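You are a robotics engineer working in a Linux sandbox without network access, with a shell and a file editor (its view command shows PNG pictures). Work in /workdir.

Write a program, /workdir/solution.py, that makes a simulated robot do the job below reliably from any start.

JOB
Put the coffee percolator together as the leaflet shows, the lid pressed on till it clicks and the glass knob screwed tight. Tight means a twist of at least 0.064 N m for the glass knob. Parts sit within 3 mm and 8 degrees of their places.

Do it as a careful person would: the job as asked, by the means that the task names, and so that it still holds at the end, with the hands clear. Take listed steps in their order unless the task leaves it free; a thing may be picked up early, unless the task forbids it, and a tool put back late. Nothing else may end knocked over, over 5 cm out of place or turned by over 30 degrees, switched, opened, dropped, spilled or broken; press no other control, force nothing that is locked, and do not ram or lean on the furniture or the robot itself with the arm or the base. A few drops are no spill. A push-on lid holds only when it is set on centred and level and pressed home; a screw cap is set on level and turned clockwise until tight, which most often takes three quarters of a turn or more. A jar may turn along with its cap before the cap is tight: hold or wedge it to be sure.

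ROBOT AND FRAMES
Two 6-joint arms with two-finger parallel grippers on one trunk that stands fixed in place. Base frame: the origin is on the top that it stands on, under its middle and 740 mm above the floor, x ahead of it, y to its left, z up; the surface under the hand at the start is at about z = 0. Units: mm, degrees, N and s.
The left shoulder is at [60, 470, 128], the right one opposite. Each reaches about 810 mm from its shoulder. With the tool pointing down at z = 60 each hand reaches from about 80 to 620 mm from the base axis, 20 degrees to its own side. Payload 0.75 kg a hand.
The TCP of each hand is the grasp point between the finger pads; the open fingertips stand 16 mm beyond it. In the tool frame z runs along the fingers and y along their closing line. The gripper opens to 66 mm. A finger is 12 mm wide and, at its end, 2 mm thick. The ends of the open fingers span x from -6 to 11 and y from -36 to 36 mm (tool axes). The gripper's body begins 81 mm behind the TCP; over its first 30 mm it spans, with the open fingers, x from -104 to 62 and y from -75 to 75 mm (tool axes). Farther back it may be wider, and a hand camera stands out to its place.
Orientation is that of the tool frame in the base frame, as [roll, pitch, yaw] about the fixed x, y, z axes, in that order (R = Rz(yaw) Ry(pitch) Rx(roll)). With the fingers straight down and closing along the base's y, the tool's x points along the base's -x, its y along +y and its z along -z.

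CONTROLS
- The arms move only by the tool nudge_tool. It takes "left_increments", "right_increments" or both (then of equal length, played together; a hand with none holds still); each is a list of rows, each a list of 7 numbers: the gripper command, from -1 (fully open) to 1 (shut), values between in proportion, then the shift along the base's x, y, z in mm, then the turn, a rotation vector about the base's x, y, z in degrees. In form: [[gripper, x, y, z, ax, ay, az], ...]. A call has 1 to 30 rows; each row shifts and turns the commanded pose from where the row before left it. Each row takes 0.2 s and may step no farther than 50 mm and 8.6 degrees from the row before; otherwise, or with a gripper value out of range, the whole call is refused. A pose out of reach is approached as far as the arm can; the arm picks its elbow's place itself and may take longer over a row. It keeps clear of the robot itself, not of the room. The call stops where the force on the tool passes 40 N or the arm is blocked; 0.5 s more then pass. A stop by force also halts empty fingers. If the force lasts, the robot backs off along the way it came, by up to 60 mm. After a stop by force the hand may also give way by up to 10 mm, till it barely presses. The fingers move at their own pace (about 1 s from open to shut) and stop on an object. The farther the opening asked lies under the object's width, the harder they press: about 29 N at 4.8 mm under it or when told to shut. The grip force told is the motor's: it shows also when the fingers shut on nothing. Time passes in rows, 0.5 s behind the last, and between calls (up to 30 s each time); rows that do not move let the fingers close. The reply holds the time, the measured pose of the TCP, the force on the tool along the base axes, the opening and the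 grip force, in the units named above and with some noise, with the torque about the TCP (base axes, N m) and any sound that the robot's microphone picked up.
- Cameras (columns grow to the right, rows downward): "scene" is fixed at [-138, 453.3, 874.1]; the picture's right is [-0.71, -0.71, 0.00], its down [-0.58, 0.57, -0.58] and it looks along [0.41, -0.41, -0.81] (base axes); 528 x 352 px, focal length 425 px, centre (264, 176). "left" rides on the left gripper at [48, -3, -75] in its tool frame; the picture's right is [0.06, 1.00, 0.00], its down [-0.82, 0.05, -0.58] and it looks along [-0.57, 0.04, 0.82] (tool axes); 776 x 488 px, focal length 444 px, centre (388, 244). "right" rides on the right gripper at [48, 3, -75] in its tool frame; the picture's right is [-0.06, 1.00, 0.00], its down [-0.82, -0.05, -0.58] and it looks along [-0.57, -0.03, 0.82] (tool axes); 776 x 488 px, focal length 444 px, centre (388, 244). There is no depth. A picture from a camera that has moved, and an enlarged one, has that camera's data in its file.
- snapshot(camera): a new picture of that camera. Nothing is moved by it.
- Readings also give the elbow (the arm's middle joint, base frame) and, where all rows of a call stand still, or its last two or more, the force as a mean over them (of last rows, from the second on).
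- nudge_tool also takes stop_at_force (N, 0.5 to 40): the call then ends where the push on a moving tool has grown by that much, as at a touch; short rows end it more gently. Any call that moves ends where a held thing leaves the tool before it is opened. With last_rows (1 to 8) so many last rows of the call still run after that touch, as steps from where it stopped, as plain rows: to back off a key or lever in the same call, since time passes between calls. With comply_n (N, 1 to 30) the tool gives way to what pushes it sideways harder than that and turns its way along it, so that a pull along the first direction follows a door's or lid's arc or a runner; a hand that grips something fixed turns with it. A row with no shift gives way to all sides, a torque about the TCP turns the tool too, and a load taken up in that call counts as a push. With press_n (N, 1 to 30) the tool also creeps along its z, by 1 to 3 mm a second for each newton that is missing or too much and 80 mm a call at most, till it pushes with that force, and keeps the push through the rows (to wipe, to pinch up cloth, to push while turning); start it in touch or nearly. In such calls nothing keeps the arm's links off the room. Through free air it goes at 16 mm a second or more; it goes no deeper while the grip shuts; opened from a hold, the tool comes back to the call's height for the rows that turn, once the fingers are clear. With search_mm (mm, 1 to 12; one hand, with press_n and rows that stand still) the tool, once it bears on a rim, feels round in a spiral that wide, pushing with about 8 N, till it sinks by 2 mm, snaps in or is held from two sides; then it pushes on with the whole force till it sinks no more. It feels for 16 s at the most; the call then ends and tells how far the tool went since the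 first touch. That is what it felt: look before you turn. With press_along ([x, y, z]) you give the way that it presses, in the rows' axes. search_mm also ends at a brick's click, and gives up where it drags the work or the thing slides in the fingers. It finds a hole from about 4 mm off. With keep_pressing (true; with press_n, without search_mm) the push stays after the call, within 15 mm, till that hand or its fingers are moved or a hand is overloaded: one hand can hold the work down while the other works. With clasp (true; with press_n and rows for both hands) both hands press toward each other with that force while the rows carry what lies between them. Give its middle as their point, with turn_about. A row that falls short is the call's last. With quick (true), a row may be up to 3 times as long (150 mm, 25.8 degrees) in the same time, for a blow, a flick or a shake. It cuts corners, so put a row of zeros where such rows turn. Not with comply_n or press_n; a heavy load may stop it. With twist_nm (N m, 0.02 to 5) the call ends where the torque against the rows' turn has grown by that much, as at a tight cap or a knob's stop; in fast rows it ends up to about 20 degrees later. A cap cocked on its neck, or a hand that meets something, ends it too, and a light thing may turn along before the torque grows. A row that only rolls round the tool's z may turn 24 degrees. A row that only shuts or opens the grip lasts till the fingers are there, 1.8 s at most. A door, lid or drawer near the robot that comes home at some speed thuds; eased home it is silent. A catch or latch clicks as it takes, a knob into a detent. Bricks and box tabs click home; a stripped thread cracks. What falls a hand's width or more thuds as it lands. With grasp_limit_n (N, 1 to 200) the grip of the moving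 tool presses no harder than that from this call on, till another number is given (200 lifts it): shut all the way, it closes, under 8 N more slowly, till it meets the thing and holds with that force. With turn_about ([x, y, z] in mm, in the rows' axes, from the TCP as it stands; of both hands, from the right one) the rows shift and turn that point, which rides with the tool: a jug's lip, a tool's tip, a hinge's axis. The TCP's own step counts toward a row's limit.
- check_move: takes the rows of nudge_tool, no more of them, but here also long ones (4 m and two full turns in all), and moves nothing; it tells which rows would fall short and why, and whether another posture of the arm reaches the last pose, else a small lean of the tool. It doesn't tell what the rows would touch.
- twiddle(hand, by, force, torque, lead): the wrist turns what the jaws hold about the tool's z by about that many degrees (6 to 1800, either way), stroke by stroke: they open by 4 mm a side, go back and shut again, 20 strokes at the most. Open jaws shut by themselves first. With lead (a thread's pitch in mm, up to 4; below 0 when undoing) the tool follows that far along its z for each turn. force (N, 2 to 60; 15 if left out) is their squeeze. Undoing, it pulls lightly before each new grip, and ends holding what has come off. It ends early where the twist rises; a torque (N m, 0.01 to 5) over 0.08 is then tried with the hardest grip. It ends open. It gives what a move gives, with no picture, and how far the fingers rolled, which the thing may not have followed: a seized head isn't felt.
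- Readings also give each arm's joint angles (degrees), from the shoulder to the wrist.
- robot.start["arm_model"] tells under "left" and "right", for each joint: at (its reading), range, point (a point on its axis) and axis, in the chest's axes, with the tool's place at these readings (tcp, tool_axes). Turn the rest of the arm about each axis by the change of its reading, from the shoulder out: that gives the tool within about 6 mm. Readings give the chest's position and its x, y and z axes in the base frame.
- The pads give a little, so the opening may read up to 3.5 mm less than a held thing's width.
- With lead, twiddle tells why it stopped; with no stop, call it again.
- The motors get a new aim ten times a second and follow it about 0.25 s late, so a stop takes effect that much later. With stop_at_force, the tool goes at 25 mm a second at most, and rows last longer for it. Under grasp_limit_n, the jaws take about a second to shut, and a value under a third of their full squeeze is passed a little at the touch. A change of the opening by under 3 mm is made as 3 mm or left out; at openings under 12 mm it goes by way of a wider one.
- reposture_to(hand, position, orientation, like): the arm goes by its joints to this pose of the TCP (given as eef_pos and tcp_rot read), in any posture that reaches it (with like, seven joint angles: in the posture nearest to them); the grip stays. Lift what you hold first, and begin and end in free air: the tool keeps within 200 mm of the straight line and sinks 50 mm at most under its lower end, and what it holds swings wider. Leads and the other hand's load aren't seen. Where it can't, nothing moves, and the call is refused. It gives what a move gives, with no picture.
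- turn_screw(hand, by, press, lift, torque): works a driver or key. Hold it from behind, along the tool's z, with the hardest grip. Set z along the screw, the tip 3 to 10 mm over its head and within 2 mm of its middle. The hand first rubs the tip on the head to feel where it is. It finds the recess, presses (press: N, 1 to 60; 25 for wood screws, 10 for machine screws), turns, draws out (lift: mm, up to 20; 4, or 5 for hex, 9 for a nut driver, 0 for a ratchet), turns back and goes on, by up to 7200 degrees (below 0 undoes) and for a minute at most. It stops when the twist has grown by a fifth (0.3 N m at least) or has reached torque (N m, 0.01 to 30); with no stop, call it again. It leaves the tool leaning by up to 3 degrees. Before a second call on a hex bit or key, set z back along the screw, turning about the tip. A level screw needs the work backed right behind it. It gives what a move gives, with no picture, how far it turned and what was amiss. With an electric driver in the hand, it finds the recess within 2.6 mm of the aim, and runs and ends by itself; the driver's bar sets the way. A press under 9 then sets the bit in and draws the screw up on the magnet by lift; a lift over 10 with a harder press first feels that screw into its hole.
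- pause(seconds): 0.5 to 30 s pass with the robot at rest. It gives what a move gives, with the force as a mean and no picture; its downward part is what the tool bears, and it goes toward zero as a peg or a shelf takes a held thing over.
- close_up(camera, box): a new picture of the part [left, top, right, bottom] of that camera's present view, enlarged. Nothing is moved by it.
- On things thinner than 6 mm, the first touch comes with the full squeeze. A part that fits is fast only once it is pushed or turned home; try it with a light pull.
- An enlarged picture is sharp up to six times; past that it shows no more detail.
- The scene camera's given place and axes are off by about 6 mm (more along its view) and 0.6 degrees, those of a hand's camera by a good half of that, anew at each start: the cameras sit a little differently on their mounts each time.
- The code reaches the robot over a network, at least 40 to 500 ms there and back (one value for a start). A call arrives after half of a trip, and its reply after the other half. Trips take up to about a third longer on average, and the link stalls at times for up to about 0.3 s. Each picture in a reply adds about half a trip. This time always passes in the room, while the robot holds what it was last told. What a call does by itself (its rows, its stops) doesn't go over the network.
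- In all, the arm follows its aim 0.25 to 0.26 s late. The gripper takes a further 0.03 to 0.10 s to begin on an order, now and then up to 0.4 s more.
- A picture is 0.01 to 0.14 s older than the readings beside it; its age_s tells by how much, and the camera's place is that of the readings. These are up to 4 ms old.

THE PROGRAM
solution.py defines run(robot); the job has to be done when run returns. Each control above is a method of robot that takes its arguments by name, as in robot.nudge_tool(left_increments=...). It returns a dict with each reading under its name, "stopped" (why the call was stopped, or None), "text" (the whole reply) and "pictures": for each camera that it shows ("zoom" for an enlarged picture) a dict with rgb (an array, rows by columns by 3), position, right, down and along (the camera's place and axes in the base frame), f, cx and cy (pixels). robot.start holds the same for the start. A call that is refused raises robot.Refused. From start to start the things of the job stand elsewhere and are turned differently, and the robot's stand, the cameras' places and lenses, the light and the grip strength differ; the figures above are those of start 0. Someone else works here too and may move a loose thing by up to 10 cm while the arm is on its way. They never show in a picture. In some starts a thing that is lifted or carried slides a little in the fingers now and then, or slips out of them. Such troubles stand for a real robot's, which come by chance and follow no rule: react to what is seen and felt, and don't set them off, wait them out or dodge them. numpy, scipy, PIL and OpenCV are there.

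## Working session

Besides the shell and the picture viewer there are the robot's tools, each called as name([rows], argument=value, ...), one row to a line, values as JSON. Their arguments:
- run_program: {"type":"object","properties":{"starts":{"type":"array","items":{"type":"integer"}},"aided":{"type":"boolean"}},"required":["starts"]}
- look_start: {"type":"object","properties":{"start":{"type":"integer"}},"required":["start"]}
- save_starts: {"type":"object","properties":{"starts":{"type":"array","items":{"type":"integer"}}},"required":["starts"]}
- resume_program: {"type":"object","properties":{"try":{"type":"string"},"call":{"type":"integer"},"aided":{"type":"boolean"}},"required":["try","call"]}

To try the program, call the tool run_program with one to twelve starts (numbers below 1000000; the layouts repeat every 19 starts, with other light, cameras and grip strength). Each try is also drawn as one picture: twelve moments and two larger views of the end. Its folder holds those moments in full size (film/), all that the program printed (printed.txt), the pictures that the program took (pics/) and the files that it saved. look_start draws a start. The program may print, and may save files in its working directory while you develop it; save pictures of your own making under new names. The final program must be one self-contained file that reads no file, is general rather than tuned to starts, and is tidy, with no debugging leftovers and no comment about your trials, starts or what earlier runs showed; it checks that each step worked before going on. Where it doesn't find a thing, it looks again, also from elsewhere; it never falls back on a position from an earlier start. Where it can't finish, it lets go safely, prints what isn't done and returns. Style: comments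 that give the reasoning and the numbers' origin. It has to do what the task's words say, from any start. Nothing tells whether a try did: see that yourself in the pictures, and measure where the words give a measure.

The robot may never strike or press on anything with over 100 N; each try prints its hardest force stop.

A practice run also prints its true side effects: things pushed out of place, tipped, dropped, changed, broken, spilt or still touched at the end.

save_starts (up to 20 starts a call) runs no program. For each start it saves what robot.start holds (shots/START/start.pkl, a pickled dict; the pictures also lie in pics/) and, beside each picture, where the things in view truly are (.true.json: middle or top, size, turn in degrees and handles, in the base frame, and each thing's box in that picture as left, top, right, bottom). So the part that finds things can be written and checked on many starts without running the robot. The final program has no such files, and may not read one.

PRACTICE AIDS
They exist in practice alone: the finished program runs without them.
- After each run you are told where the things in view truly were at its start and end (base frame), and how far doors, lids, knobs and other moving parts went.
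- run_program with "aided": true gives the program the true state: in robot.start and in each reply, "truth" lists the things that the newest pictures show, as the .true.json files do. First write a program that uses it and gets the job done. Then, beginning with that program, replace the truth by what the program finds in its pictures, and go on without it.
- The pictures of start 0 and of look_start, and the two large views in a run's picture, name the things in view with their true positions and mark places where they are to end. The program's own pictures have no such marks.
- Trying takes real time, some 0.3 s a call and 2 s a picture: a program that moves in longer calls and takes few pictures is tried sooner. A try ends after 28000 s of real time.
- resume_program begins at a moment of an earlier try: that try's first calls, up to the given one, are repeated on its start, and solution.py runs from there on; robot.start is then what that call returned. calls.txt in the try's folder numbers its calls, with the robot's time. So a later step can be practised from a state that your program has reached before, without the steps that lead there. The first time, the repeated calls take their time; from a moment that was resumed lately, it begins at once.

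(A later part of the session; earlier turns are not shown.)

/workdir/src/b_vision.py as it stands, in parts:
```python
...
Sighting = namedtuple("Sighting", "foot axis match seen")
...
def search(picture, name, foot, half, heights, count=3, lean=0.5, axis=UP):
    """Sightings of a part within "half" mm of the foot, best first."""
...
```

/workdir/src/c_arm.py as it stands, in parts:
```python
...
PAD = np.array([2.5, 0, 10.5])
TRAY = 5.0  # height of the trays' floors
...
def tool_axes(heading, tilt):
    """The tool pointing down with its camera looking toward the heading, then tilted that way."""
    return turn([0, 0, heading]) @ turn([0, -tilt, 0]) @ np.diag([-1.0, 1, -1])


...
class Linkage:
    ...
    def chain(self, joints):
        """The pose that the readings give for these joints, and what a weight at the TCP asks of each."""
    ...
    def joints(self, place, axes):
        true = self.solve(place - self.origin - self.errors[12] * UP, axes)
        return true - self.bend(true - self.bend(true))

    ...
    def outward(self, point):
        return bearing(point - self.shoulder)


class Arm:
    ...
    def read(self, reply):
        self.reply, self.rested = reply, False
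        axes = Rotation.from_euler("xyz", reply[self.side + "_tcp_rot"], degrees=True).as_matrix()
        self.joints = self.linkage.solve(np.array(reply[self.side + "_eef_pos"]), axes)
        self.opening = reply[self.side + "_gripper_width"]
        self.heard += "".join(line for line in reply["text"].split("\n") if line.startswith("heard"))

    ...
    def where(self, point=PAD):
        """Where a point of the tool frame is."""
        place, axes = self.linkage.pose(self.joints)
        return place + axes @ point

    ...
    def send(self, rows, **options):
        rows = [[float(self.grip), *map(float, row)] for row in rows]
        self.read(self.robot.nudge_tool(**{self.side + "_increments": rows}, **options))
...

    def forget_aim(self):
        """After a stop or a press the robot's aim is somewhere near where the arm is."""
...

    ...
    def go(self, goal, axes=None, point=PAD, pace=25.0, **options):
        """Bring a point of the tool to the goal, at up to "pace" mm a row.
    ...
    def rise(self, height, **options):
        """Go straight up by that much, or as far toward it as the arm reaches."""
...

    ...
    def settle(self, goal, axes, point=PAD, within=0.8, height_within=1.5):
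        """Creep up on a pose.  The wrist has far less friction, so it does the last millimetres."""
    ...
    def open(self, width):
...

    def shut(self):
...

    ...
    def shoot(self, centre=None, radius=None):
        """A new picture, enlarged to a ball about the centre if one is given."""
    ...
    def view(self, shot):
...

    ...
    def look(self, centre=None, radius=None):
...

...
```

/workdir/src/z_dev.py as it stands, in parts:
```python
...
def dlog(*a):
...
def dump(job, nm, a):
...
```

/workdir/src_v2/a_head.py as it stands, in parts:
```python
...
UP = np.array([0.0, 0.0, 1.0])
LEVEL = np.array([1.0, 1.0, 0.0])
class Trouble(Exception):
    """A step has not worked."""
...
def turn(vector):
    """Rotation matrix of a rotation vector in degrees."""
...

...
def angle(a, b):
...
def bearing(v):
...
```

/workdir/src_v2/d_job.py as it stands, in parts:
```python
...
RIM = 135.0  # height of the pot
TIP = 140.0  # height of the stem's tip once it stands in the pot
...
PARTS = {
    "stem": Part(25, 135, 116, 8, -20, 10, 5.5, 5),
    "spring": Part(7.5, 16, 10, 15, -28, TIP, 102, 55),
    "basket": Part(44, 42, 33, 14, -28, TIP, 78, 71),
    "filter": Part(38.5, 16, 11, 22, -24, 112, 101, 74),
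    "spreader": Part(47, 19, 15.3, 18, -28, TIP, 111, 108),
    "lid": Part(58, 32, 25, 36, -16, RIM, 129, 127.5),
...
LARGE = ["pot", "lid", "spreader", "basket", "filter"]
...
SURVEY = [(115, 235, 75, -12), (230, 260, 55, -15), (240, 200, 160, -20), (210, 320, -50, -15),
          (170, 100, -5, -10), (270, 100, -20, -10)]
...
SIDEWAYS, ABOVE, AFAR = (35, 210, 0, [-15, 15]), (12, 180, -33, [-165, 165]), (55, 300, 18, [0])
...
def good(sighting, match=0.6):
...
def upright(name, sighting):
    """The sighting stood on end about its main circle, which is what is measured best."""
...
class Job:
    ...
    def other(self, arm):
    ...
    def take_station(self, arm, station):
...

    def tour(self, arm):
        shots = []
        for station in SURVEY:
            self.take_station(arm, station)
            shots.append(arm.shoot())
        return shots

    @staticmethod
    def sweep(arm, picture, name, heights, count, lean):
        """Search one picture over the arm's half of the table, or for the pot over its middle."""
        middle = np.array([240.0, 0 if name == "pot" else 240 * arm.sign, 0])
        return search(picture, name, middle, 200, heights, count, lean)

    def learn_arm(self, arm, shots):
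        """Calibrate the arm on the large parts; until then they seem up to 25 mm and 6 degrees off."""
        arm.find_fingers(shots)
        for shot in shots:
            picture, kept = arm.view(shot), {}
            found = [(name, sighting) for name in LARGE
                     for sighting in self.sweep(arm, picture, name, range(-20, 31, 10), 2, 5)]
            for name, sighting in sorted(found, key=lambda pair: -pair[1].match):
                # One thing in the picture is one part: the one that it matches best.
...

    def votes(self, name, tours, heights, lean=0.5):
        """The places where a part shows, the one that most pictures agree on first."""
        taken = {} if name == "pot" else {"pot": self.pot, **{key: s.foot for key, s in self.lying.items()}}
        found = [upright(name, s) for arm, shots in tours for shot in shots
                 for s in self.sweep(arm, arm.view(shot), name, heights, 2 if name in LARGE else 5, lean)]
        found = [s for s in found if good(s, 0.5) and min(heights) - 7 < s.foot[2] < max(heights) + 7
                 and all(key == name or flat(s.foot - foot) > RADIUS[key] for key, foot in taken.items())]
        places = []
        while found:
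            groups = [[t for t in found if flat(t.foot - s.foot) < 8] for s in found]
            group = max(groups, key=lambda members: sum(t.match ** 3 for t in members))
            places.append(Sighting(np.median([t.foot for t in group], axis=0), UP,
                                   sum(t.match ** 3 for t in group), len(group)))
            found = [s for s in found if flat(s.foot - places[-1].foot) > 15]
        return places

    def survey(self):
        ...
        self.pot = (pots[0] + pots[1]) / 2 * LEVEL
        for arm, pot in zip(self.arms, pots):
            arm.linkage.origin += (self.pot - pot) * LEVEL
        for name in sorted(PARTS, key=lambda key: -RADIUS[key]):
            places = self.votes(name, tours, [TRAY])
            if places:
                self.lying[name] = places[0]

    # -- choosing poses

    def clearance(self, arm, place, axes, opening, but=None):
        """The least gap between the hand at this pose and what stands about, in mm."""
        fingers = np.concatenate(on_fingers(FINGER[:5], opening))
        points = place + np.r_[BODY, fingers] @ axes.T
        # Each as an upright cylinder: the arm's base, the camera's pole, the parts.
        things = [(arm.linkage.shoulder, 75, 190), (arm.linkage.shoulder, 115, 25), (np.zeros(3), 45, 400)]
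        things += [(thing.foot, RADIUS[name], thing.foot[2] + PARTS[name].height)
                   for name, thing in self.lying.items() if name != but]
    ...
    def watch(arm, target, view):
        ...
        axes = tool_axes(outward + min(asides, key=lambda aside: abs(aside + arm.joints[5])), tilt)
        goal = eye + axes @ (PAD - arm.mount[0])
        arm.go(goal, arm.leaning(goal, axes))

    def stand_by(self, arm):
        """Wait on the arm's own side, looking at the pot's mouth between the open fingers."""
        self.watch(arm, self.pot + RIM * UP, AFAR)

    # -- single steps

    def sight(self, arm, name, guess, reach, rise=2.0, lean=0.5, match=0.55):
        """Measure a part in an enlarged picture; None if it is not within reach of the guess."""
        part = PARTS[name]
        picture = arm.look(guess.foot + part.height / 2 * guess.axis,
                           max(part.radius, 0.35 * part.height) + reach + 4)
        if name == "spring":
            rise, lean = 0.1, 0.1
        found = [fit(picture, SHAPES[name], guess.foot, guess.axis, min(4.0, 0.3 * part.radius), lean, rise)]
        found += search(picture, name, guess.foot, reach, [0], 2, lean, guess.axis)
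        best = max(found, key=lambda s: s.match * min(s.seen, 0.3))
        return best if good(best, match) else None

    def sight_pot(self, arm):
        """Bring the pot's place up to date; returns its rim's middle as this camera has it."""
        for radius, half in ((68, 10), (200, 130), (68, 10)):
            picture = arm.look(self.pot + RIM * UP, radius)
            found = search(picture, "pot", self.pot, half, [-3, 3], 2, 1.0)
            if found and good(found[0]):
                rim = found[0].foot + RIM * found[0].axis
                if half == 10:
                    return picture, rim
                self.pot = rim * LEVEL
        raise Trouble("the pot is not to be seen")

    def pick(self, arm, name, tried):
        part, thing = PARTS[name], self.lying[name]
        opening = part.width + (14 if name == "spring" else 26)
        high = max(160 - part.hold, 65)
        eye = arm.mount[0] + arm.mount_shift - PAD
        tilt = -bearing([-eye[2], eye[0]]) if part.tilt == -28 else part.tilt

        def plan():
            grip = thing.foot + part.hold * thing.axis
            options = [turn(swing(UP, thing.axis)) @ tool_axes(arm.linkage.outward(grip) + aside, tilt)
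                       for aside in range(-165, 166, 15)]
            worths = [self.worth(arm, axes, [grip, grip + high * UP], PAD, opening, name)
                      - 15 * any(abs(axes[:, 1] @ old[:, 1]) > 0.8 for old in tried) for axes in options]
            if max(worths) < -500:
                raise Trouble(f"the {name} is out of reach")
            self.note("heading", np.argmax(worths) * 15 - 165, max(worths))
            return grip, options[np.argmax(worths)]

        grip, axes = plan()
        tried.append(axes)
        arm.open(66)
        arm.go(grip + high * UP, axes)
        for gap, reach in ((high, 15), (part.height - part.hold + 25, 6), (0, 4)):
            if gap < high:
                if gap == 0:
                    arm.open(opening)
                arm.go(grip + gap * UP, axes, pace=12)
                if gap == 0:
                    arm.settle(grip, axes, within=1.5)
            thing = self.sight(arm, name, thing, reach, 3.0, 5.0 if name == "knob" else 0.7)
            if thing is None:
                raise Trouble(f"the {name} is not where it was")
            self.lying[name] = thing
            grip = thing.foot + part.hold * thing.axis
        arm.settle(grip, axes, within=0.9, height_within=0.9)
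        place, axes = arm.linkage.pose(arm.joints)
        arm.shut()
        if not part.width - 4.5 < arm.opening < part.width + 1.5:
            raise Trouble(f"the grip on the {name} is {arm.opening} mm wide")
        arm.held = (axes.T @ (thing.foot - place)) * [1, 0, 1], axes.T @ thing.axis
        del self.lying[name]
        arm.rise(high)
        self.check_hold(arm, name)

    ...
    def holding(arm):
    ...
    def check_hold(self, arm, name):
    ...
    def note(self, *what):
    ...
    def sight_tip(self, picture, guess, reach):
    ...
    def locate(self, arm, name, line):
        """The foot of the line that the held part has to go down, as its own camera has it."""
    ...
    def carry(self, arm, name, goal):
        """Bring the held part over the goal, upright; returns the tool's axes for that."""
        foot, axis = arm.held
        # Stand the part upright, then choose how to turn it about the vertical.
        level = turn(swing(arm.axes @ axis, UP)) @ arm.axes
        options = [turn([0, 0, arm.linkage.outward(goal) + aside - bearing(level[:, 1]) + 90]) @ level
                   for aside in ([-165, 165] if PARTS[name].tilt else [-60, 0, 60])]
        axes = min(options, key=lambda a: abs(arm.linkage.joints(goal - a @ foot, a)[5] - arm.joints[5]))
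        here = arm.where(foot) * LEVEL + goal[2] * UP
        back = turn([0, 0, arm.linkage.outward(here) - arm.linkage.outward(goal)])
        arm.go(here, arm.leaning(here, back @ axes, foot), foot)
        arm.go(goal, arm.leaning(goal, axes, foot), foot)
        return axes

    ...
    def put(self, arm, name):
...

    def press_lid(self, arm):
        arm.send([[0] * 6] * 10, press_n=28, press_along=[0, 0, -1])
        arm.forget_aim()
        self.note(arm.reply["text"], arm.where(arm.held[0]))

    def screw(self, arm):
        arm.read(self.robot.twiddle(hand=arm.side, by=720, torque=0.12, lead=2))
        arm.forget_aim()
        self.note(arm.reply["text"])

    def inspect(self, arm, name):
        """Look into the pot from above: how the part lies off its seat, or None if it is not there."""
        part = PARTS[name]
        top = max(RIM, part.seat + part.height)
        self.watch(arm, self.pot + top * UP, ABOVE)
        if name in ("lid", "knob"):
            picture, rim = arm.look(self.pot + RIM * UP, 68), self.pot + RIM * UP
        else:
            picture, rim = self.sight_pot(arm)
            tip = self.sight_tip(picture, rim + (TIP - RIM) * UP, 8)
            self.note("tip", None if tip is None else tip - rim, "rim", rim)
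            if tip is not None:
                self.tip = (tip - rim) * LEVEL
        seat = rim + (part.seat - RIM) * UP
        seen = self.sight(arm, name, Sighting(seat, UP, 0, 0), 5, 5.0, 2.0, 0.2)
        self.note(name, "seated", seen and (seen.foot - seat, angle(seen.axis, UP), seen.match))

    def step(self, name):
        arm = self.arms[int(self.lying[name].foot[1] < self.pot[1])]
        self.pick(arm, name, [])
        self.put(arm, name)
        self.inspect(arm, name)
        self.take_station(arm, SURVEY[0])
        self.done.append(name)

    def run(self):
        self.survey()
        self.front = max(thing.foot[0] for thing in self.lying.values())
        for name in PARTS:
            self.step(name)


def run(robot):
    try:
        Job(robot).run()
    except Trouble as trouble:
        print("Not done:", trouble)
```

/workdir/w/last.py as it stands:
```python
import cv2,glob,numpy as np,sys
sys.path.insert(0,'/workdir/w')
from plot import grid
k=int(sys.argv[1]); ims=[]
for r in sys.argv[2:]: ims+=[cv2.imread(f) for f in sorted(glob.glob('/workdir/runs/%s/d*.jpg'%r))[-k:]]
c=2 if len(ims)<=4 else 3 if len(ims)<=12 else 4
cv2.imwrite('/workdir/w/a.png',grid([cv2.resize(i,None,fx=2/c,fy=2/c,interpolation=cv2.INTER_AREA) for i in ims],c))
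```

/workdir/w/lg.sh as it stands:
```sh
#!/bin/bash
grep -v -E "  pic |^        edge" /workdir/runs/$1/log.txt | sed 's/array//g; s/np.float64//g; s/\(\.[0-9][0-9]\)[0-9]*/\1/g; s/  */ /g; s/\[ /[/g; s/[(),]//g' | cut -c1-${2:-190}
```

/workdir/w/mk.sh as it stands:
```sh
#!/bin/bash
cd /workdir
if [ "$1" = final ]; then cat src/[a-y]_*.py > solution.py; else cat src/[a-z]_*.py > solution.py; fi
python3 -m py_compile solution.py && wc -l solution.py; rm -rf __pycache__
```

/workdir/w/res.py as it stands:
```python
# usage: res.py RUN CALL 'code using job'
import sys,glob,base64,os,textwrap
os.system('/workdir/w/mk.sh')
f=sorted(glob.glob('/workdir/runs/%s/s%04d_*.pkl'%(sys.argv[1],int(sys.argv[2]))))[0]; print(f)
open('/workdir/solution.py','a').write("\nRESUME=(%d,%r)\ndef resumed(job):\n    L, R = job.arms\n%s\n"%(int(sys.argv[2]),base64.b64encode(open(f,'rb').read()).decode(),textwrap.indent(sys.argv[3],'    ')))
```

```bash
cd /workdir; python3 - <<'E'
p='src/d_job.py'; s=open(p).read()

s=s.replace('''    @staticmethod
    def sweep(arm, picture, name, heights, count, lean):
        """Search one picture over the arm's half of the table, or for the pot over its middle."""
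        middle = np.array([240.0, 0 if name == "pot" else 240 * arm.sign, 0])
        return search(picture, name, middle, 200, heights, count, lean)
''','''    @staticmethod
    def sweep(arm, picture, name, heights, count, lean, middle=None):
        """Search one picture about the middle: at first that of the arm's half, or for the pot the table's."""
        if middle is None:
            middle = np.array([240.0, 0 if name == "pot" else 240 * arm.sign, 0])
        return search(picture, name, middle * LEVEL, 200, heights, count, lean)
''')
s=s.replace('''    def votes(self, name, tours, heights, lean=0.5):
        """The places where a part shows, the one that most pictures agree on first."""
        taken = {} if name == "pot" else {"pot": self.pot, **{key: s.foot for key, s in self.lying.items()}}
        found = [upright(name, s) for arm, shots in tours for shot in shots
                 for s in self.sweep(arm, arm.view(shot), name, heights, 2 if name in LARGE else 5, lean)]''','''    def votes(self, name, tours, heights, lean=0.5, middle=None):
        """The places where a part shows, the one that most pictures agree on first."""
        taken = {key: s.foot for key, s in self.lying.items()}
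        taken = {"pot": self.pot, **taken} if heights == [TRAY] else {}
        found = [upright(name, s) for arm, shots in tours for shot in shots
                 for s in self.sweep(arm, arm.view(shot), name, heights, 2 if name in LARGE else 5, lean, middle)]''')

s=s.replace('''    # -- choosing poses
''','''    def outside(self):
        """The shape that the pot shows from above, and the height of that shape's foot."""
        return ("lid", PARTS["lid"].seat) if "lid" in self.done else ("pot", 0.0)

    def refind(self, arm, name):
        """Something is not where it was: look over the arm's half of the table again."""
        shots = [arm.shoot()] + self.tour(arm)
        self.watch(arm, self.pot + RIM * UP, AFAR)
        tours = [(arm, shots + [arm.shoot()])]
        self.take_station(arm, SURVEY[0])
        shape, height = self.outside()
        pots = self.votes(shape, tours, [height], middle=self.pot)
        if pots:
            self.pot = pots[0].foot * LEVEL
        if name == "pot":
            return bool(pots)
        places = self.votes(name, tours, [TRAY], middle=self.lying[name].foot if name in self.lying else None)
        if places:
            self.lying[name] = places[0]
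        return bool(places)

    # -- choosing poses
''')

a=s.index('    def stand_by'); b=s.index('    # -- single steps')
s=s[:a]+s[b:]

a=s.index('    def sight_pot'); b=s.index('    def pick')
s=s[:a]+'''    def sight_pot(self, arm):
        """Look at the pot from above and bring its place and that of the stem's tip up to date.

        Returns the middle of its foot as this camera has it from there."""
        shape, height = self.outside()
        for radius, half in ((68, 10), (200, 130), (68, 10), (200, 130), (68, 10)):
            if half == 10:
                self.watch(arm, self.pot + (RIM + height / 5) * UP, ABOVE)
            picture = arm.look(self.pot + RIM * UP, radius)
            found = search(picture, shape, self.pot + height * UP, half, [-3, 3], 2, 1.0)
            if found and good(found[0], 0.55):
                foot = upright(shape, found[0]).foot - height * UP
                self.pot = foot * LEVEL
                if half == 10:
                    tip = self.sight_tip(picture, foot + TIP * UP, 8)
                    self.tip = None if tip is None else (tip - foot) * LEVEL
                    self.note("pot", foot, "tip", self.tip)
                    return foot
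            elif half > 10:
                self.refind(arm, "pot")
        raise Trouble("the pot is not to be seen")

'''+s[b:]

s=s.replace('''        tilt = -bearing([-eye[2], eye[0]]) if part.tilt == -28 else part.tilt
''','''        tilt = -bearing([-eye[2], eye[0]]) if part.tilt is None else part.tilt
        # The knob has to sit on the axis that the wrist rolls about.
        pad = PAD * [name != "knob", 1, 1]
''')
s=s.replace('[grip, grip + high * UP], PAD, opening, name)','[grip, grip + high * UP], pad, opening, name)')
s=s.replace('''        arm.go(grip + high * UP, axes)
''','''        arm.go(grip + high * UP, axes, pad)
''')
s=s.replace('''                arm.go(grip + gap * UP, axes, pace=12)
                if gap == 0:
                    arm.settle(grip, axes, within=1.5)''','''                arm.go(grip + gap * UP, axes, pad, pace=12)
                if gap == 0:
                    arm.settle(grip, axes, pad, within=1.5)''')
s=s.replace('''            grip = thing.foot + part.hold * thing.axis
        arm.settle(grip, axes, within=0.9, height_within=0.9)''','''            grip = thing.foot + part.hold * thing.axis
            if gap == high:
                # Only now is it known how the part leans.
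                axes = plan(axes)[1]
        arm.settle(grip, axes, pad, within=0.9, height_within=0.9)''')
s=s.replace('''        def plan():
''','''        def plan(present=None):
''')
s=s.replace('''                      - 15 * any(abs(axes[:, 1] @ old[:, 1]) > 0.8 for old in tried) for axes in options]
''','''                      - 15 * any(abs(axes[:, 1] @ old[:, 1]) > 0.8 for old in tried)
                      + 8 * (present is not None and axes[:, 1] @ present[:, 1] > 0.98) for axes in options]
''')
s=s.replace('''        grip, axes = plan()
        tried.append(axes)
''','''        grip, axes = plan()
''')
s=s.replace('''                axes = plan(axes)[1]
''','''                axes = plan(axes)[1]
                arm.go(grip + gap * UP, axes, pad)
''')
s=s.replace('''        arm.shut()
        if not part.width''','''        tried.append(axes)
        arm.shut()
        if not part.width''')
s=s.replace('''        del self.lying[name]
        arm.rise(high)''','''        arm.rise(high)''')
s=s.replace('15, -28, TIP','15, None, TIP').replace('14, -28, TIP','14, None, TIP').replace('18, -28, TIP','18, None, TIP')
s=s.replace('[-165, 165] if PARTS[name].tilt else [-60, 0, 60]','[-60, 0, 60] if name == "knob" else [-165, 165]')

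a=s.index('    def press_lid'); b=s.index('def run(robot)')
s=s[:a]+'''    def press_lid(self, arm):
        """Press harder by steps till it snaps.  The tool gives way sideways, or it would shove the pot."""
        for force in (10, 16, 22, 30):
            if "snap" in arm.heard:
                break
            arm.send([[0] * 6] * 8, press_n=force, press_along=[0, 0, -1], comply_n=2)
            arm.forget_aim()
            self.note("pressed", force, arm.where(arm.held[0]), arm.reply[arm.side + "_wrist_force"])

    def screw(self, arm):
        arm.read(self.robot.twiddle(hand=arm.side, by=720, torque=0.12, lead=2))
        arm.forget_aim()
        self.note(arm.reply["text"])

    def inspect(self, arm, name):
        """Look from above whether the part is in its seat."""
        part = PARTS[name]
        if name == "lid":
            self.done.append(name)
        seat = self.sight_pot(arm) + part.seat * UP
        seen = self.sight(arm, name, Sighting(seat, UP, 0, 0), 5, 5.0, 2.0, 0.2)
        self.note(name, "seated", seen and (seen.foot - seat, angle(seen.axis, UP), seen.match), arm.heard)

    def recover(self, arm, name):
        """After trouble: get clear, and look anew for what is missing."""
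        part = PARTS[name]
        if arm.held is None or arm.opening < part.width - 4.5:
            arm.open(min(max(arm.opening, part.width) + 9, 66))
            arm.rise(200 - arm.where()[2], pace=12)
            arm.open(66)
            if not (self.refind(arm, name) or self.refind(self.other(arm), name)):
                raise Trouble(f"the {name} is not to be found")
            return
        foot = arm.held[0]
        arm.rise(175 - arm.where(foot)[2], pace=12)
        place = np.array([220.0, 260 * arm.sign, 175])
        axes = turn([0, 0, arm.linkage.outward(place) - arm.linkage.outward(arm.where(foot))]) @ arm.axes
        arm.go(place, axes, foot)
        self.sight_pot(self.other(arm))
        self.take_station(self.other(arm), SURVEY[0])

    def step(self, name):
        tried, arm = [], None
        for attempt in range(5):
            try:
                if arm is None or arm.held is None:
                    arm = self.arms[int(self.lying[name].foot[1] < self.pot[1])]
                    self.pick(arm, name, tried)
                self.put(arm, name)
                self.inspect(arm, name)
                self.take_station(arm, SURVEY[0])
                break
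            except Trouble as trouble:
                print(f"{name}: {trouble}")
                self.recover(arm, name)
        else:
            raise Trouble(f"the {name} could not be fitted")
        del self.lying[name]
        if name not in self.done:
            self.done.append(name)

    def run(self):
        self.survey()
        self.front = max(thing.foot[0] for thing in self.lying.values())
        for name in PARTS:
            self.step(name)


'''+s[b:]
s=s.replace('''        part = PARTS[name]
        threaded = name not in ("stem", "lid", "knob")
''','''        part = PARTS[name]
        threaded = name not in ("stem", "lid", "knob")
        arm.heard = ""
        if self.tip is None:
            self.tip = np.zeros(3)
''')
open(p,'w').write(s)
E
cat > w/k1.txt <<'E'
def rep(t): dlog(t, R.where(R.held[0]) if R.held else R.where(), R.reply["right_wrist_force"], R.reply["right_torque"], R.heard, R.joints, R.opening)
job.press_lid(R)
R.open(45); R.rise(35, pace=12); R.open(66)
job.inspect(R, "lid"); job.take_station(R, SURVEY[0])
def screw(arm):
    rep("before")
    dump(job, "screw", ())
    for f in (4, 8):
        R.send([[0]*6]*8, press_n=f, press_along=[0,0,-1], comply_n=2); R.forget_aim(); rep(f); job.check_hold(R, "knob"); dlog("line", job.locate(R, "knob", job.pot))
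    R.read(job.robot.twiddle(hand="right", by=720, torque=0.12, lead=2)); R.forget_aim(); rep("tw")
job.screw = screw
_p = plain
globals()["plain"] = lambda x: None if callable(x) else _p(x)
job.step("knob")
E
python3 w/res.py 015_start5 357 "$(cat w/k1.txt)"
```

```text
1227 solution.py
/workdir/runs/015_start5/s0357_press_lid_.pkl
```

resume_program(try="015_start5", call=357)

```text
start 5: the program ran to its end; ended at 948 s after 95 calls; force stops 0; side effects: none; picture: runs/017_start5/film.png
truly, at the start (base frame, mm): percolator pot middle [178.0, -54.0, 68.0], turned 21.0 degrees; pump stem middle [283.0, 142.0, 73.0], turned -88.0 degrees; coil spring middle [161.0, 141.0, 13.0], turned 87.0 degrees; coffee basket middle [129.0, -236.0, 26.0], turned -92.0 degrees; mesh filter middle [121.0, 219.0, 13.0], turned -88.0 degrees; water spreader middle [231.0, 229.0, 15.0], turned -88.0 degrees; percolator lid middle [277.0, -253.0, 21.0], turned -72.0 degrees; glass knob middle [120.0, -327.0, 21.0], turned -75.0 degrees; percolator leaflet middle [475.0, 57.0, 133.0], turned -93.0 degrees; pump tray middle [197.0, 189.0, 7.0], turned -88.0 degrees; basket tray middle [201.0, -271.0, 6.0], turned -92.0 degrees
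truly, at the end (base frame, mm): percolator pot middle [181.0, -33.0, 68.0], turned 7.0 degrees; water spreader middle [174.0, -33.0, 119.0], turned 125.0 degrees; percolator lid middle [174.0, -34.0, 143.0], turned -57.0 degrees; glass knob middle [174.0, -34.0, 170.0], turned -106.0 degrees; pump tray middle [197.0, 189.0, 7.0], turned -88.0 degrees; basket tray middle [201.0, -271.0, 6.0], turned -92.0 degrees; percolator leaflet middle [475.0, 57.0, 133.0], turned -93.0 degrees
knob: the place for the knob is not where it was
```

```bash
cd /workdir; w/lg.sh 017_start5 200 | grep -v -E "^(left|chest|right_(eef|tcp|elbow))"; python3 w/last.py 12 017_start5; ls runs/017_start5/*.pkl
```

```text
== press_lid call 357 t 660.9 716.3 cpu 0
 pressed 10 [171.46 -54.02 125.02] [-2.1 -5.5 8.8]
 pressed 16 [171.61 -53.66 124.63] [-1.8 -4.1 15.7]
 >> 360 nudge_tool None heard: snap
 pressed 22 [171.8 -53.28 123.34] [-2.3 -5.8 22.5]
== inspect lid call 363 t 660.9 729.8 cpu 0
 pot [171.06 -53.9 -3.57] tip [-0.13 0.71 0. ]
 sight lid [171.09 -53.95 123.93] [0.03 -0.05 0. ] [-0.13 0.26] 0.98 pad [160.51 -88.34 241.91] w 66.1
 lid seated [0.03 -0.05 0. ] 0.29 0.97 heard: snap
== pick knob call 370 t 660.9 750.5 cpu 1
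 heading -15 26.35
 sight knob [118.36 -324.99 4.68] [0.56 -0.15 -0.12] [0.02 0.06] 0.96 pad [111.99 -328.31 168.92] w 66.1
 heading -15 34.49
 sight knob [118.86 -325.3  4.69] [0.5  -0.32 0.01] [0.11 0.16] 0.98 pad [117.04 -323.25 57.81] w 66.1
 sight knob [119.04 -325.28 4.53] [0.18 0.02 -0.16] [0.04 0.13] 0.96 pad [116.69 -326.89 22.75] w 58.0
 sight knob [115.27 -336.75 152.57] [0.  -0.09 0.42] [-0.07 0.5 ] 0.98 pad [113.92 -338.22 170.67] w 32.4
== put knob call 390 t 660.9 780.6 cpu 1
 sight knob [172.17 -52.95 170.18] [-0.  -0.01 0.2 ] [-0.89 -0.65] 0.97 pad [171.29 -55.14 188.23] w 32.4
 knob line None None
!! put knob the place for the knob is not where it was
== recover knob call 398 t 660.9 793.8 cpu 1
 pot [174.38 -34.19 -3.14] tip [0.1 1.1 0. ]
== put knob call 408 t 818.3 800.4 cpu 2
 sight knob [171.12 -34.67 172.64] [0.18 -0.05 -0.04] [0.03 -0.21] 0.98 pad [170.54 -36.7 190.76] w 32.4
 knob line [175.11 -31.22 -3.82] [-3.99 -3.45 5.46]
 sight knob [173.7  -30.04 169.14] [0.02 0.07 -0.03] [-0.13 -0.71] 0.98 pad [173.07 -32.23 187.27] w 32.4
 knob line [175.12 -31.19 -3.64] [-1.42 1.15 1.78]
 sight knob [175.46 -32.47 157.91] [0.29 -0.12 0.11] [-0.45 0.26] 0.98 pad [174.73 -34.35 176.06] w 32.4
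 knob line [175.34 -31.39 -3.77] [0.12 -1.08 -3.32]
 knob entered [0.13 -1.59 1.98] [-0.4 -3.2 10.2]
 sight knob [175.55 -32.79 153.98] [0.09 0.19 -0.22] [0.03 0.7 ] 0.96 pad [174.88 -34.68 172.38] w 32.2
 knob line [175.53 -32.97 -3.83] [0.02 0.17 1.81]
before [175.55 -32.79 153.98] [0.7 -3.8 9.8] [-0.11 0.23 0.0] [74.98 18.76 72.82 0.52 89. 1.57] 32.2
4 [175.65 -32.69 153.98] [0.3 -2.1 7.2] [-0.11 0.21 -0.03] [74.97 18.79 72.78 0.52 89.02 1.56] 32.2
 sight knob [175.66 -32.56 154. ] [0.  0.14 0.02] [0.06 0.61] 0.96 pad [174.99 -34.46 172.37] w 32.2
line [175.64 -32.62 -3.84]
8 [175.76 -32.56 154. ] [0.7 -3.3 7.2] [-0.06 0.21 -0.03] [74.96 18.74 72.85 0.51 88.89 1.55] 32.2
 sight knob [175.75 -32.56 153.97] [-0.  0.  -0.02] [0.06 0.59] 0.97 pad [175.09 -34.46 172.37] w 32.2
line [175.71 -32.62 -3.84]
 >> 445 twiddle None fingers rolled: 416.0 | strokes: 5
tw [173.83 -31.94 147.4 ] [0.4 0.2 -1.4] [0.04 0.0 0.03] [74.68 20.63 71.27 1.57 90.84 175.1 ] 66.1
== inspect knob call 447 t 818.3 936.3 cpu 3
 pot [173.71 -32.9 -3.4 ] tip None
 sight knob [173.73 -32.9  151.2 ] [0.02 0.  1.6 ] [0.04 0.55] 0.93 pad [158.64 -59.63 241.69] w 66.1
 knob seated [0.02 0.  1.6 ] 0.54 0.93 
end cpu 3
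runs/017_start5/recs.pkl
runs/017_start5/s0357_press_lid_.pkl
runs/017_start5/s0363_inspect_lid.pkl
runs/017_start5/s0370_pick_knob.pkl
runs/017_start5/s0390_put_knob.pkl
runs/017_start5/s0398_recover_knob.pkl
runs/017_start5/s0408_put_knob.pkl
runs/017_start5/s0436_screw_.pkl
runs/017_start5/s0447_inspect_knob.pkl
```

View /workdir/w/a.png

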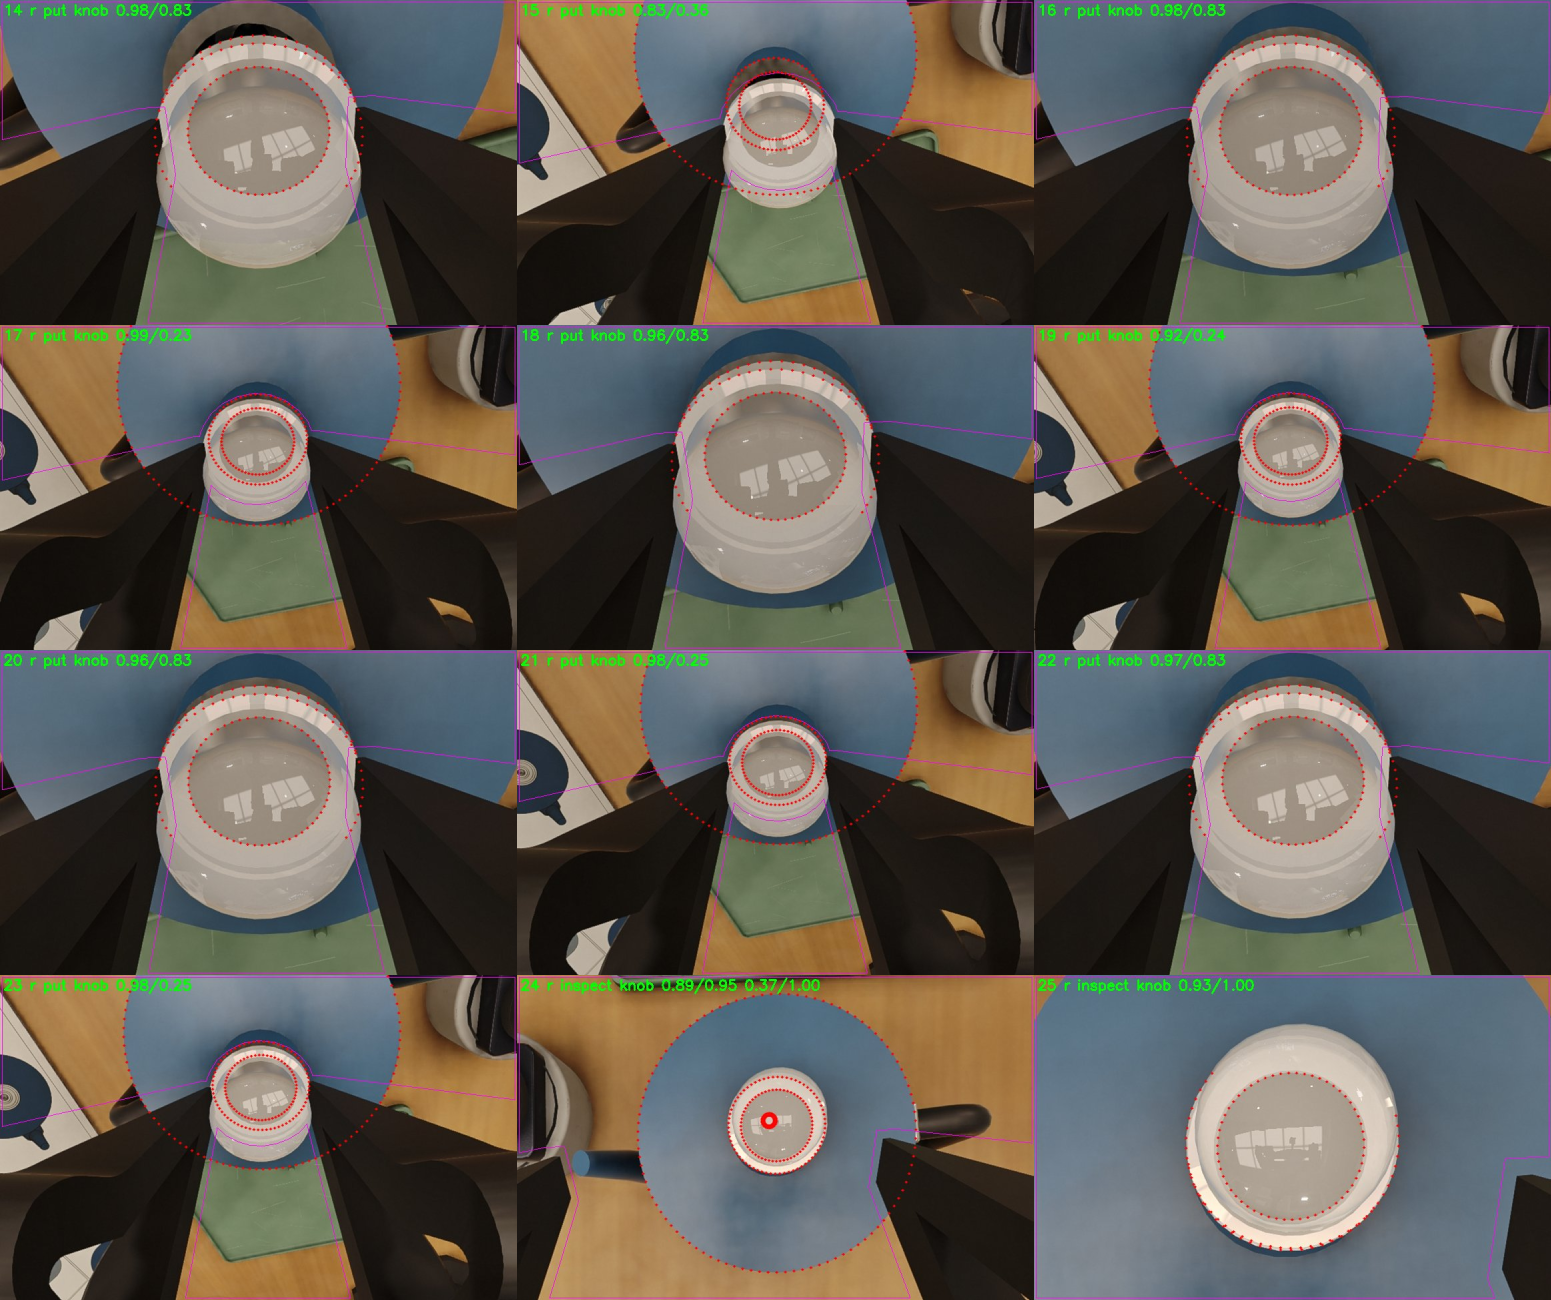

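```bash
cd /workdir; cat runs/017_start5/calls.txt | tail -14; ls runs/017_start5/ runs/017_start5/film; grep -n "twiddle" -A3 runs/017_start5/log.txt
```

```text
439 857.8 s close_up
440 858.4 s close_up
441 861.1 s nudge_tool
442 862.6 s pause
443 862.9 s close_up
444 863.6 s close_up
445 933.4 s twiddle
446 934.8 s nudge_tool
447 936.3 s nudge_tool
448 939.4 s nudge_tool
449 940.9 s pause
450 941.2 s close_up
451 941.9 s close_up
452 948.1 s nudge_tool
runs/017_start5/:
calls.txt
d001.jpg
d002.jpg
d003.jpg
d004.jpg
d005.jpg
d006.jpg
d007.jpg
d008.jpg
d009.jpg
d010.jpg
d011.jpg
d012.jpg
d013.jpg
d014.jpg
d015.jpg
d016.jpg
d017.jpg
d018.jpg
d019.jpg
d020.jpg
d021.jpg
d022.jpg
d023.jpg
d024.jpg
d025.jpg
film
film.png
log.txt
pics
printed.txt
recs.pkl
s0357_press_lid_.pkl
s0363_inspect_lid.pkl
s0370_pick_knob.pkl
s0390_put_knob.pkl
s0398_recover_knob.pkl
s0408_put_knob.pkl
s0436_screw_.pkl
s0447_inspect_knob.pkl
solution.py

runs/017_start5/film:
00_717s.png
01_717s.png
02_755s.png
03_755s.png
04_796s.png
05_796s.png
06_838s.png
07_838s.png
08_933s.png
09_933s.png
10_948s.png
11_948s.png
78:  >> 445 twiddle None fingers rolled: 416.0 | strokes: 5
79-tw [173.83 -31.94 147.4 ] [0.4, 0.2, -1.4] [0.04, 0.0, 0.03]  [ 74.68  20.63  71.27   1.57  90.84 175.1 ] 66.1
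80-      pic 23 r put knob 0.98/0.25
81-== inspect knob call 447 t 818.3 936.3 cpu 3
```

View /workdir/runs/017_start5/film.png

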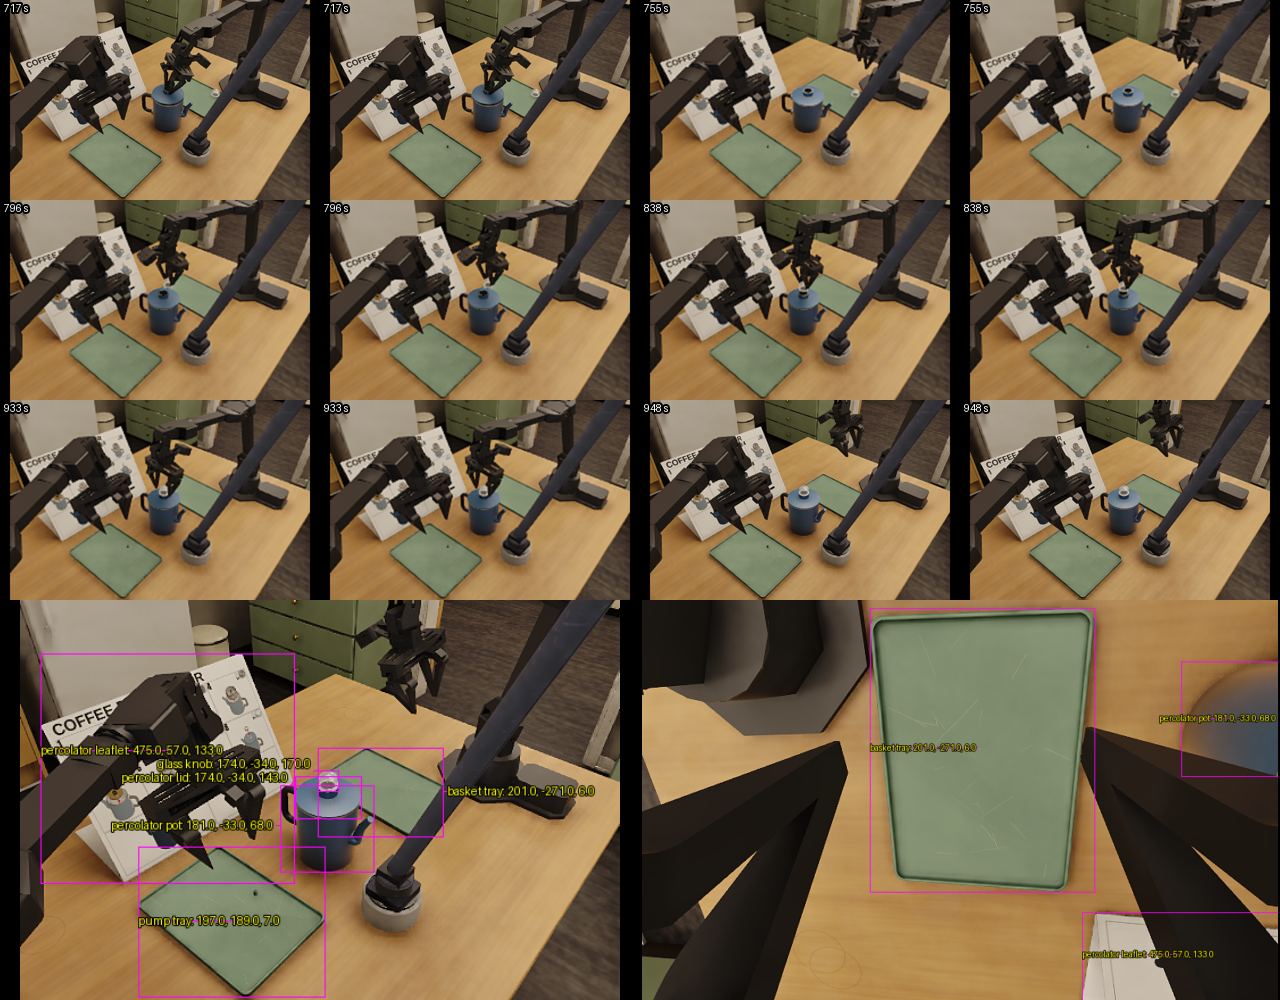

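```bash
cd /workdir; cat > w/k2.txt <<'E'
def rep(t): dlog(t, "z %.2f" % R.where()[2], R.reply["right_wrist_force"], R.reply["right_torque"], R.heard, "q %.2f" % R.joints[5], R.opening, R.reply["stopped"])
def back():
    R.open(44); q = R.joints.copy(); n = int((q[5] + 160) / 20) + 1
    z = R.linkage.chain(R.joints)[1][:, 2]
    R.send([[0, 0, 0, *(-z * (q[5] + 160) / n)]] * n); R.shut(); rep("back")
rep("start")
for k in range(36):
    if R.joints[5] > 145: back()
    z = R.linkage.chain(R.joints)[1][:, 2]
    R.send([[0, 0, -0.04, *(z * 5)]] * 4); rep(20 * k + 20)
    if abs(R.reply["right_torque"][2]) > 0.25: break
job.check_hold(R, "knob"); dlog("line", job.locate(R, "knob", job.pot))
R.open(44); R.forget_aim(); R.rise(35); R.open(66); job.inspect(R, "knob")
E
python3 w/res.py 017_start5 436 "$(cat w/k2.txt)"
```

```text
1227 solution.py
/workdir/runs/017_start5/s0436_screw_.pkl
```

resume_program(try="017_start5", call=436)

```text
start 5: the program ran to its end; ended at 928 s after 42 calls; force stops 0; side effects: perc lid is still touched; perc knob is still touched; picture: runs/018_start5/film.png
truly, at the start (base frame, mm): percolator pot middle [178.0, -54.0, 68.0], turned 21.0 degrees; pump stem middle [283.0, 142.0, 73.0], turned -88.0 degrees; coil spring middle [161.0, 141.0, 13.0], turned 87.0 degrees; coffee basket middle [129.0, -236.0, 26.0], turned -92.0 degrees; mesh filter middle [121.0, 219.0, 13.0], turned -88.0 degrees; water spreader middle [231.0, 229.0, 15.0], turned -88.0 degrees; percolator lid middle [277.0, -253.0, 21.0], turned -72.0 degrees; glass knob middle [120.0, -327.0, 21.0], turned -75.0 degrees; percolator leaflet middle [475.0, 57.0, 133.0], turned -93.0 degrees; pump tray middle [197.0, 189.0, 7.0],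 turned -88.0 degrees; basket tray middle [201.0, -271.0, 6.0], turned -92.0 degrees
truly, at the end (base frame, mm): percolator pot middle [181.0, -32.0, 68.0], turned 4.0 degrees; pump stem middle [174.0, -31.0, 72.0], turned 86.0 degrees; water spreader middle [173.0, -31.0, 119.0], turned 122.0 degrees; percolator lid middle [189.0, -37.0, 157.0], turned 109.0 degrees; glass knob middle [177.0, -32.0, 184.0], turned -31.0 degrees; pump tray middle [197.0, 189.0, 7.0], turned -88.0 degrees; basket tray middle [201.0, -271.0, 6.0], turned -92.0 degrees; percolator leaflet middle [475.0, 57.0, 133.0], turned -93.0 degrees
CRASH ~~~~~~^^^^^
  File "solution.py", line 946, in holding
    foot, axis = arm.held
    ^^^^^^^^^^
TypeError: cannot unpack non-iterable NoneType object
```

```bash
cd /workdir; w/lg.sh 018_start5 200 | head -60
```

```text
start z 172.38 [0.7 -3.8 9.8] [-0.11 0.23 0.0] q 1.57 32.2 None
20 z 172.47 [-0.1 -2.5 7.5] [-0.07 0.36 0.09] q 21.05 32.2 None
40 z 172.45 [-0.2 -3.4 7.3] [-0.08 0.26 0.06] q 41.15 32.2 None
60 z 172.24 [-0.4 -3.8 6.3] [0.03 0.17 0.08] q 61.13 32.2 None
80 z 172.14 [-0.6 -3.6 5.3] [-0.03 0.11 0.09] q 81.05 32.2 None
100 z 171.53 [-0.9 -5.3 5.4] [0.06 0.13 0.09] q 101.26 32.2 None
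120 z 171.32 [-1.7 -7.2 6.6] [-0.04 0.11 0.04] q 121.12 32.2 None
140 z 171.22 [-0.3 -1.9 10.2] [-0.36 0.56 0.07] q 141.27 32.2 None
160 z 171.22 [-0.6 -6.7 6.2] [0.09 0.37 0.02] q 161.34 32.2 None
back z 156.82 [1.5 4.3 -0.6] [0.08 -0.02 -0.03] q -158.93 34.6 None
 >> 448 nudge_tool None heard: pop
180 z 159.14 [-0.1 0.9 -0.1] [0.07 0.01 0.06] heard: pop q -139.39 34.4 None
200 z 159.17 [0.4 1.0 0.7] [0.1 0.13 0.08] heard: pop q -119.30 34.4 None
220 z 159.72 [-1.0 -2.0 -3.4] [0.04 0.0 0.03] heard: pop q -98.88 34.4 None
240 z 161.26 [-0.7 -3.3 -1.6] [0.02 0.01 0.05] heard: pop q -79.02 34.4 None
260 z 161.35 [-0.8 -2.6 -1.1] [-0.06 0.02 0.06] heard: pop q -58.71 34.4 None
280 z 163.34 [-1.5 -5.9 -2.5] [0.07 0.07 0.07] heard: pop q -38.30 34.4 None
300 z 163.44 [0.3 -3.8 -0.7] [0.02 0.11 0.1] heard: pop q -18.36 34.4 None
320 z 163.83 [-0.1 -4.8 -1.7] [-0.04 0.09 0.08] heard: pop q 2.22 34.4 None
340 z 163.25 [-1.0 -3.6 -0.8] [-0.02 -0.05 0.06] heard: pop q 22.36 34.4 None
360 z 162.57 [-1.4 -5.7 -1.9] [-0.02 0.03 0.05] heard: pop q 42.48 34.4 None
380 z 162.85 [-1.0 -2.7 -2.0] [-0.03 0.07 0.01] heard: pop q 62.42 34.4 None
400 z 163.38 [-1.1 -4.2 -2.3] [0.02 0.03 0.04] heard: pop q 82.83 34.4 None
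420 z 163.54 [-0.2 -4.2 -2.4] [0.0 -0.01 0.04] heard: pop q 103.03 34.4 None
440 z 163.31 [-0.5 -2.4 -1.4] [-0.01 0.05 0.05] heard: pop q 123.05 34.4 None
460 z 163.39 [-0.6 -3.9 -1.6] [0.05 0.01 0.08] heard: pop q 143.37 34.4 None
480 z 163.32 [-1.0 -5.1 -1.8] [0.07 0.03 0.06] heard: pop q 163.59 34.4 None
back z 158.64 [1.9 6.7 1.8] [-0.01 0.05 -0.04] heard: pop q -159.26 34.0 None
500 z 159.49 [0.2 3.8 2.2] [-0.04 0.07 0.01] heard: pop q -139.62 34.0 None
520 z 160.37 [0.2 -2.1 0.7] [0.06 0.04 0.05] heard: pop q -119.57 34.0 None
540 z 161.15 [-0.9 -1.3 -0.3] [0.0 0.03 0.05] heard: pop q -99.51 34.0 None
560 z 162.28 [0.7 -4.7 -3.0] [0.03 0.04 0.06] heard: pop q -79.08 34.0 None
580 z 162.81 [-0.5 -4.2 -3.7] [0.06 0.05 0.08] heard: pop q -58.70 34.0 None
600 z 163.10 [0.1 -3.3 -2.3] [0.03 0.01 0.05] heard: pop q -38.74 34.0 None
620 z 163.86 [-0.1 -2.5 -1.9] [0.01 0.05 0.03] heard: pop q -18.53 34.0 None
640 z 164.63 [0.7 -2.3 -2.2] [-0.04 0.04 0.08] heard: pop q 1.60 34.0 None
660 z 164.81 [0.2 -0.1 -0.8] [-0.04 0.07 0.03] heard: pop q 21.58 34.0 None
680 z 164.12 [0.5 -3.8 -1.9] [-0.03 0.04 0.01] heard: pop q 41.92 34.0 None
700 z 163.92 [-0.2 -4.2 -1.7] [-0.02 0.08 0.07] heard: pop q 62.26 34.0 None
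720 z 163.75 [-0.1 -2.7 -0.2] [-0.06 0.1 0.05] heard: pop q 82.07 34.0 None
Traceback most recent call last:
 File "solution.py" line 1221 in run
 resumedunplainpickle.loadsbase64.b64decodeRESUME[1] DEV["robot"]
 ~~~~~~~^^^^^^^^^^^^^^^^^^^^^^^^^^^^^^^^^^^^^^^^^^^^^^^^^^^^^^^^^^^^^^^^^^
 File "solution.py" line 1243 in resumed
 job.check_holdR "knob"; dlog"line" job.locateR "knob" job.pot
 ~~~~~~~~~~~~~~^^^^^^^^^^^
 File "solution.py" line 950 in check_hold
 seen = self.sightarm name self.holdingarm 5 2.0 2.0 0.45
 ~~~~~~~~~~~~^^^^^
 File "solution.py" line 946 in holding
 foot axis = arm.held
 ^^^^^^^^^^
TypeError: cannot unpack non-iterable NoneType object

end cpu 1
```

```bash
cd /workdir; cat > w/k2.txt <<'E'
def rep(t): dlog(t, R.where(np.array([0,0,10.5])), R.reply["right_wrist_force"], R.reply["right_torque"], R.heard, "q", R.joints, R.opening, R.reply["stopped"])
rep("start")
knob = job.holding(R)
for k in range(5):
    R.read(job.robot.twiddle(hand="right", by=180, torque=0.10, lead=3)); R.forget_aim(); rep("tw"); R.grip = -1
    dlog([k for k in R.reply if not k.startswith(("left", "right"))], [l for l in R.reply["text"].split("\n") if l.startswith("right") and ":" in l and l.split(":")[0] not in R.reply])
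    knob = job.sight(R, "knob", knob, 4, 3.0, 2.0) or knob
    R.held = R.axes.T @ (knob.foot - R.where(np.zeros(3))), R.axes.T @ knob.axis
    line = job.locate(R, "knob", job.pot); dlog("line", line, None if line is None else knob.foot - line)
    pad = np.array([0, 0, 10.5]); goal = knob.foot + 18.5 * UP; axes = tool_axes(R.linkage.outward(goal) + 60, 0)
    R.go(goal + 3 * UP, axes, pad); R.settle(goal, axes, pad); rep("back")
R.open(66); R.rise(35); job.inspect(R, "knob")
E
python3 w/res.py 017_start5 436 "$(cat w/k2.txt)"
```

```text
1227 solution.py
/workdir/runs/017_start5/s0436_screw_.pkl
```

resume_program(try="017_start5", call=436)

```text
start 5: the program ran to its end; ended at 1043 s after 54 calls; force stops 0; side effects: none; picture: runs/019_start5/film.png
truly, at the start (base frame, mm): percolator pot middle [178.0, -54.0, 68.0], turned 21.0 degrees; pump stem middle [283.0, 142.0, 73.0], turned -88.0 degrees; coil spring middle [161.0, 141.0, 13.0], turned 87.0 degrees; coffee basket middle [129.0, -236.0, 26.0], turned -92.0 degrees; mesh filter middle [121.0, 219.0, 13.0], turned -88.0 degrees; water spreader middle [231.0, 229.0, 15.0], turned -88.0 degrees; percolator lid middle [277.0, -253.0, 21.0], turned -72.0 degrees; glass knob middle [120.0, -327.0, 21.0], turned -75.0 degrees; percolator leaflet middle [475.0, 57.0, 133.0], turned -93.0 degrees; pump tray middle [197.0, 189.0, 7.0], turned -88.0 degrees; basket tray middle [201.0, -271.0, 6.0], turned -92.0 degrees
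truly, at the end (base frame, mm): percolator pot middle [183.0, -40.0, 68.0], turned -24.0 degrees; water spreader middle [176.0, -36.0, 119.0], turned 95.0 degrees; percolator lid middle [177.0, -37.0, 143.0], turned -88.0 degrees; glass knob middle [177.0, -37.0, 169.0], turned 112.0 degrees; pump tray middle [197.0, 189.0, 7.0], turned -88.0 degrees; basket tray middle [201.0, -271.0, 6.0], turned -92.0 degrees; percolator leaflet middle [475.0, 57.0, 133.0], turned -93.0 degrees
```

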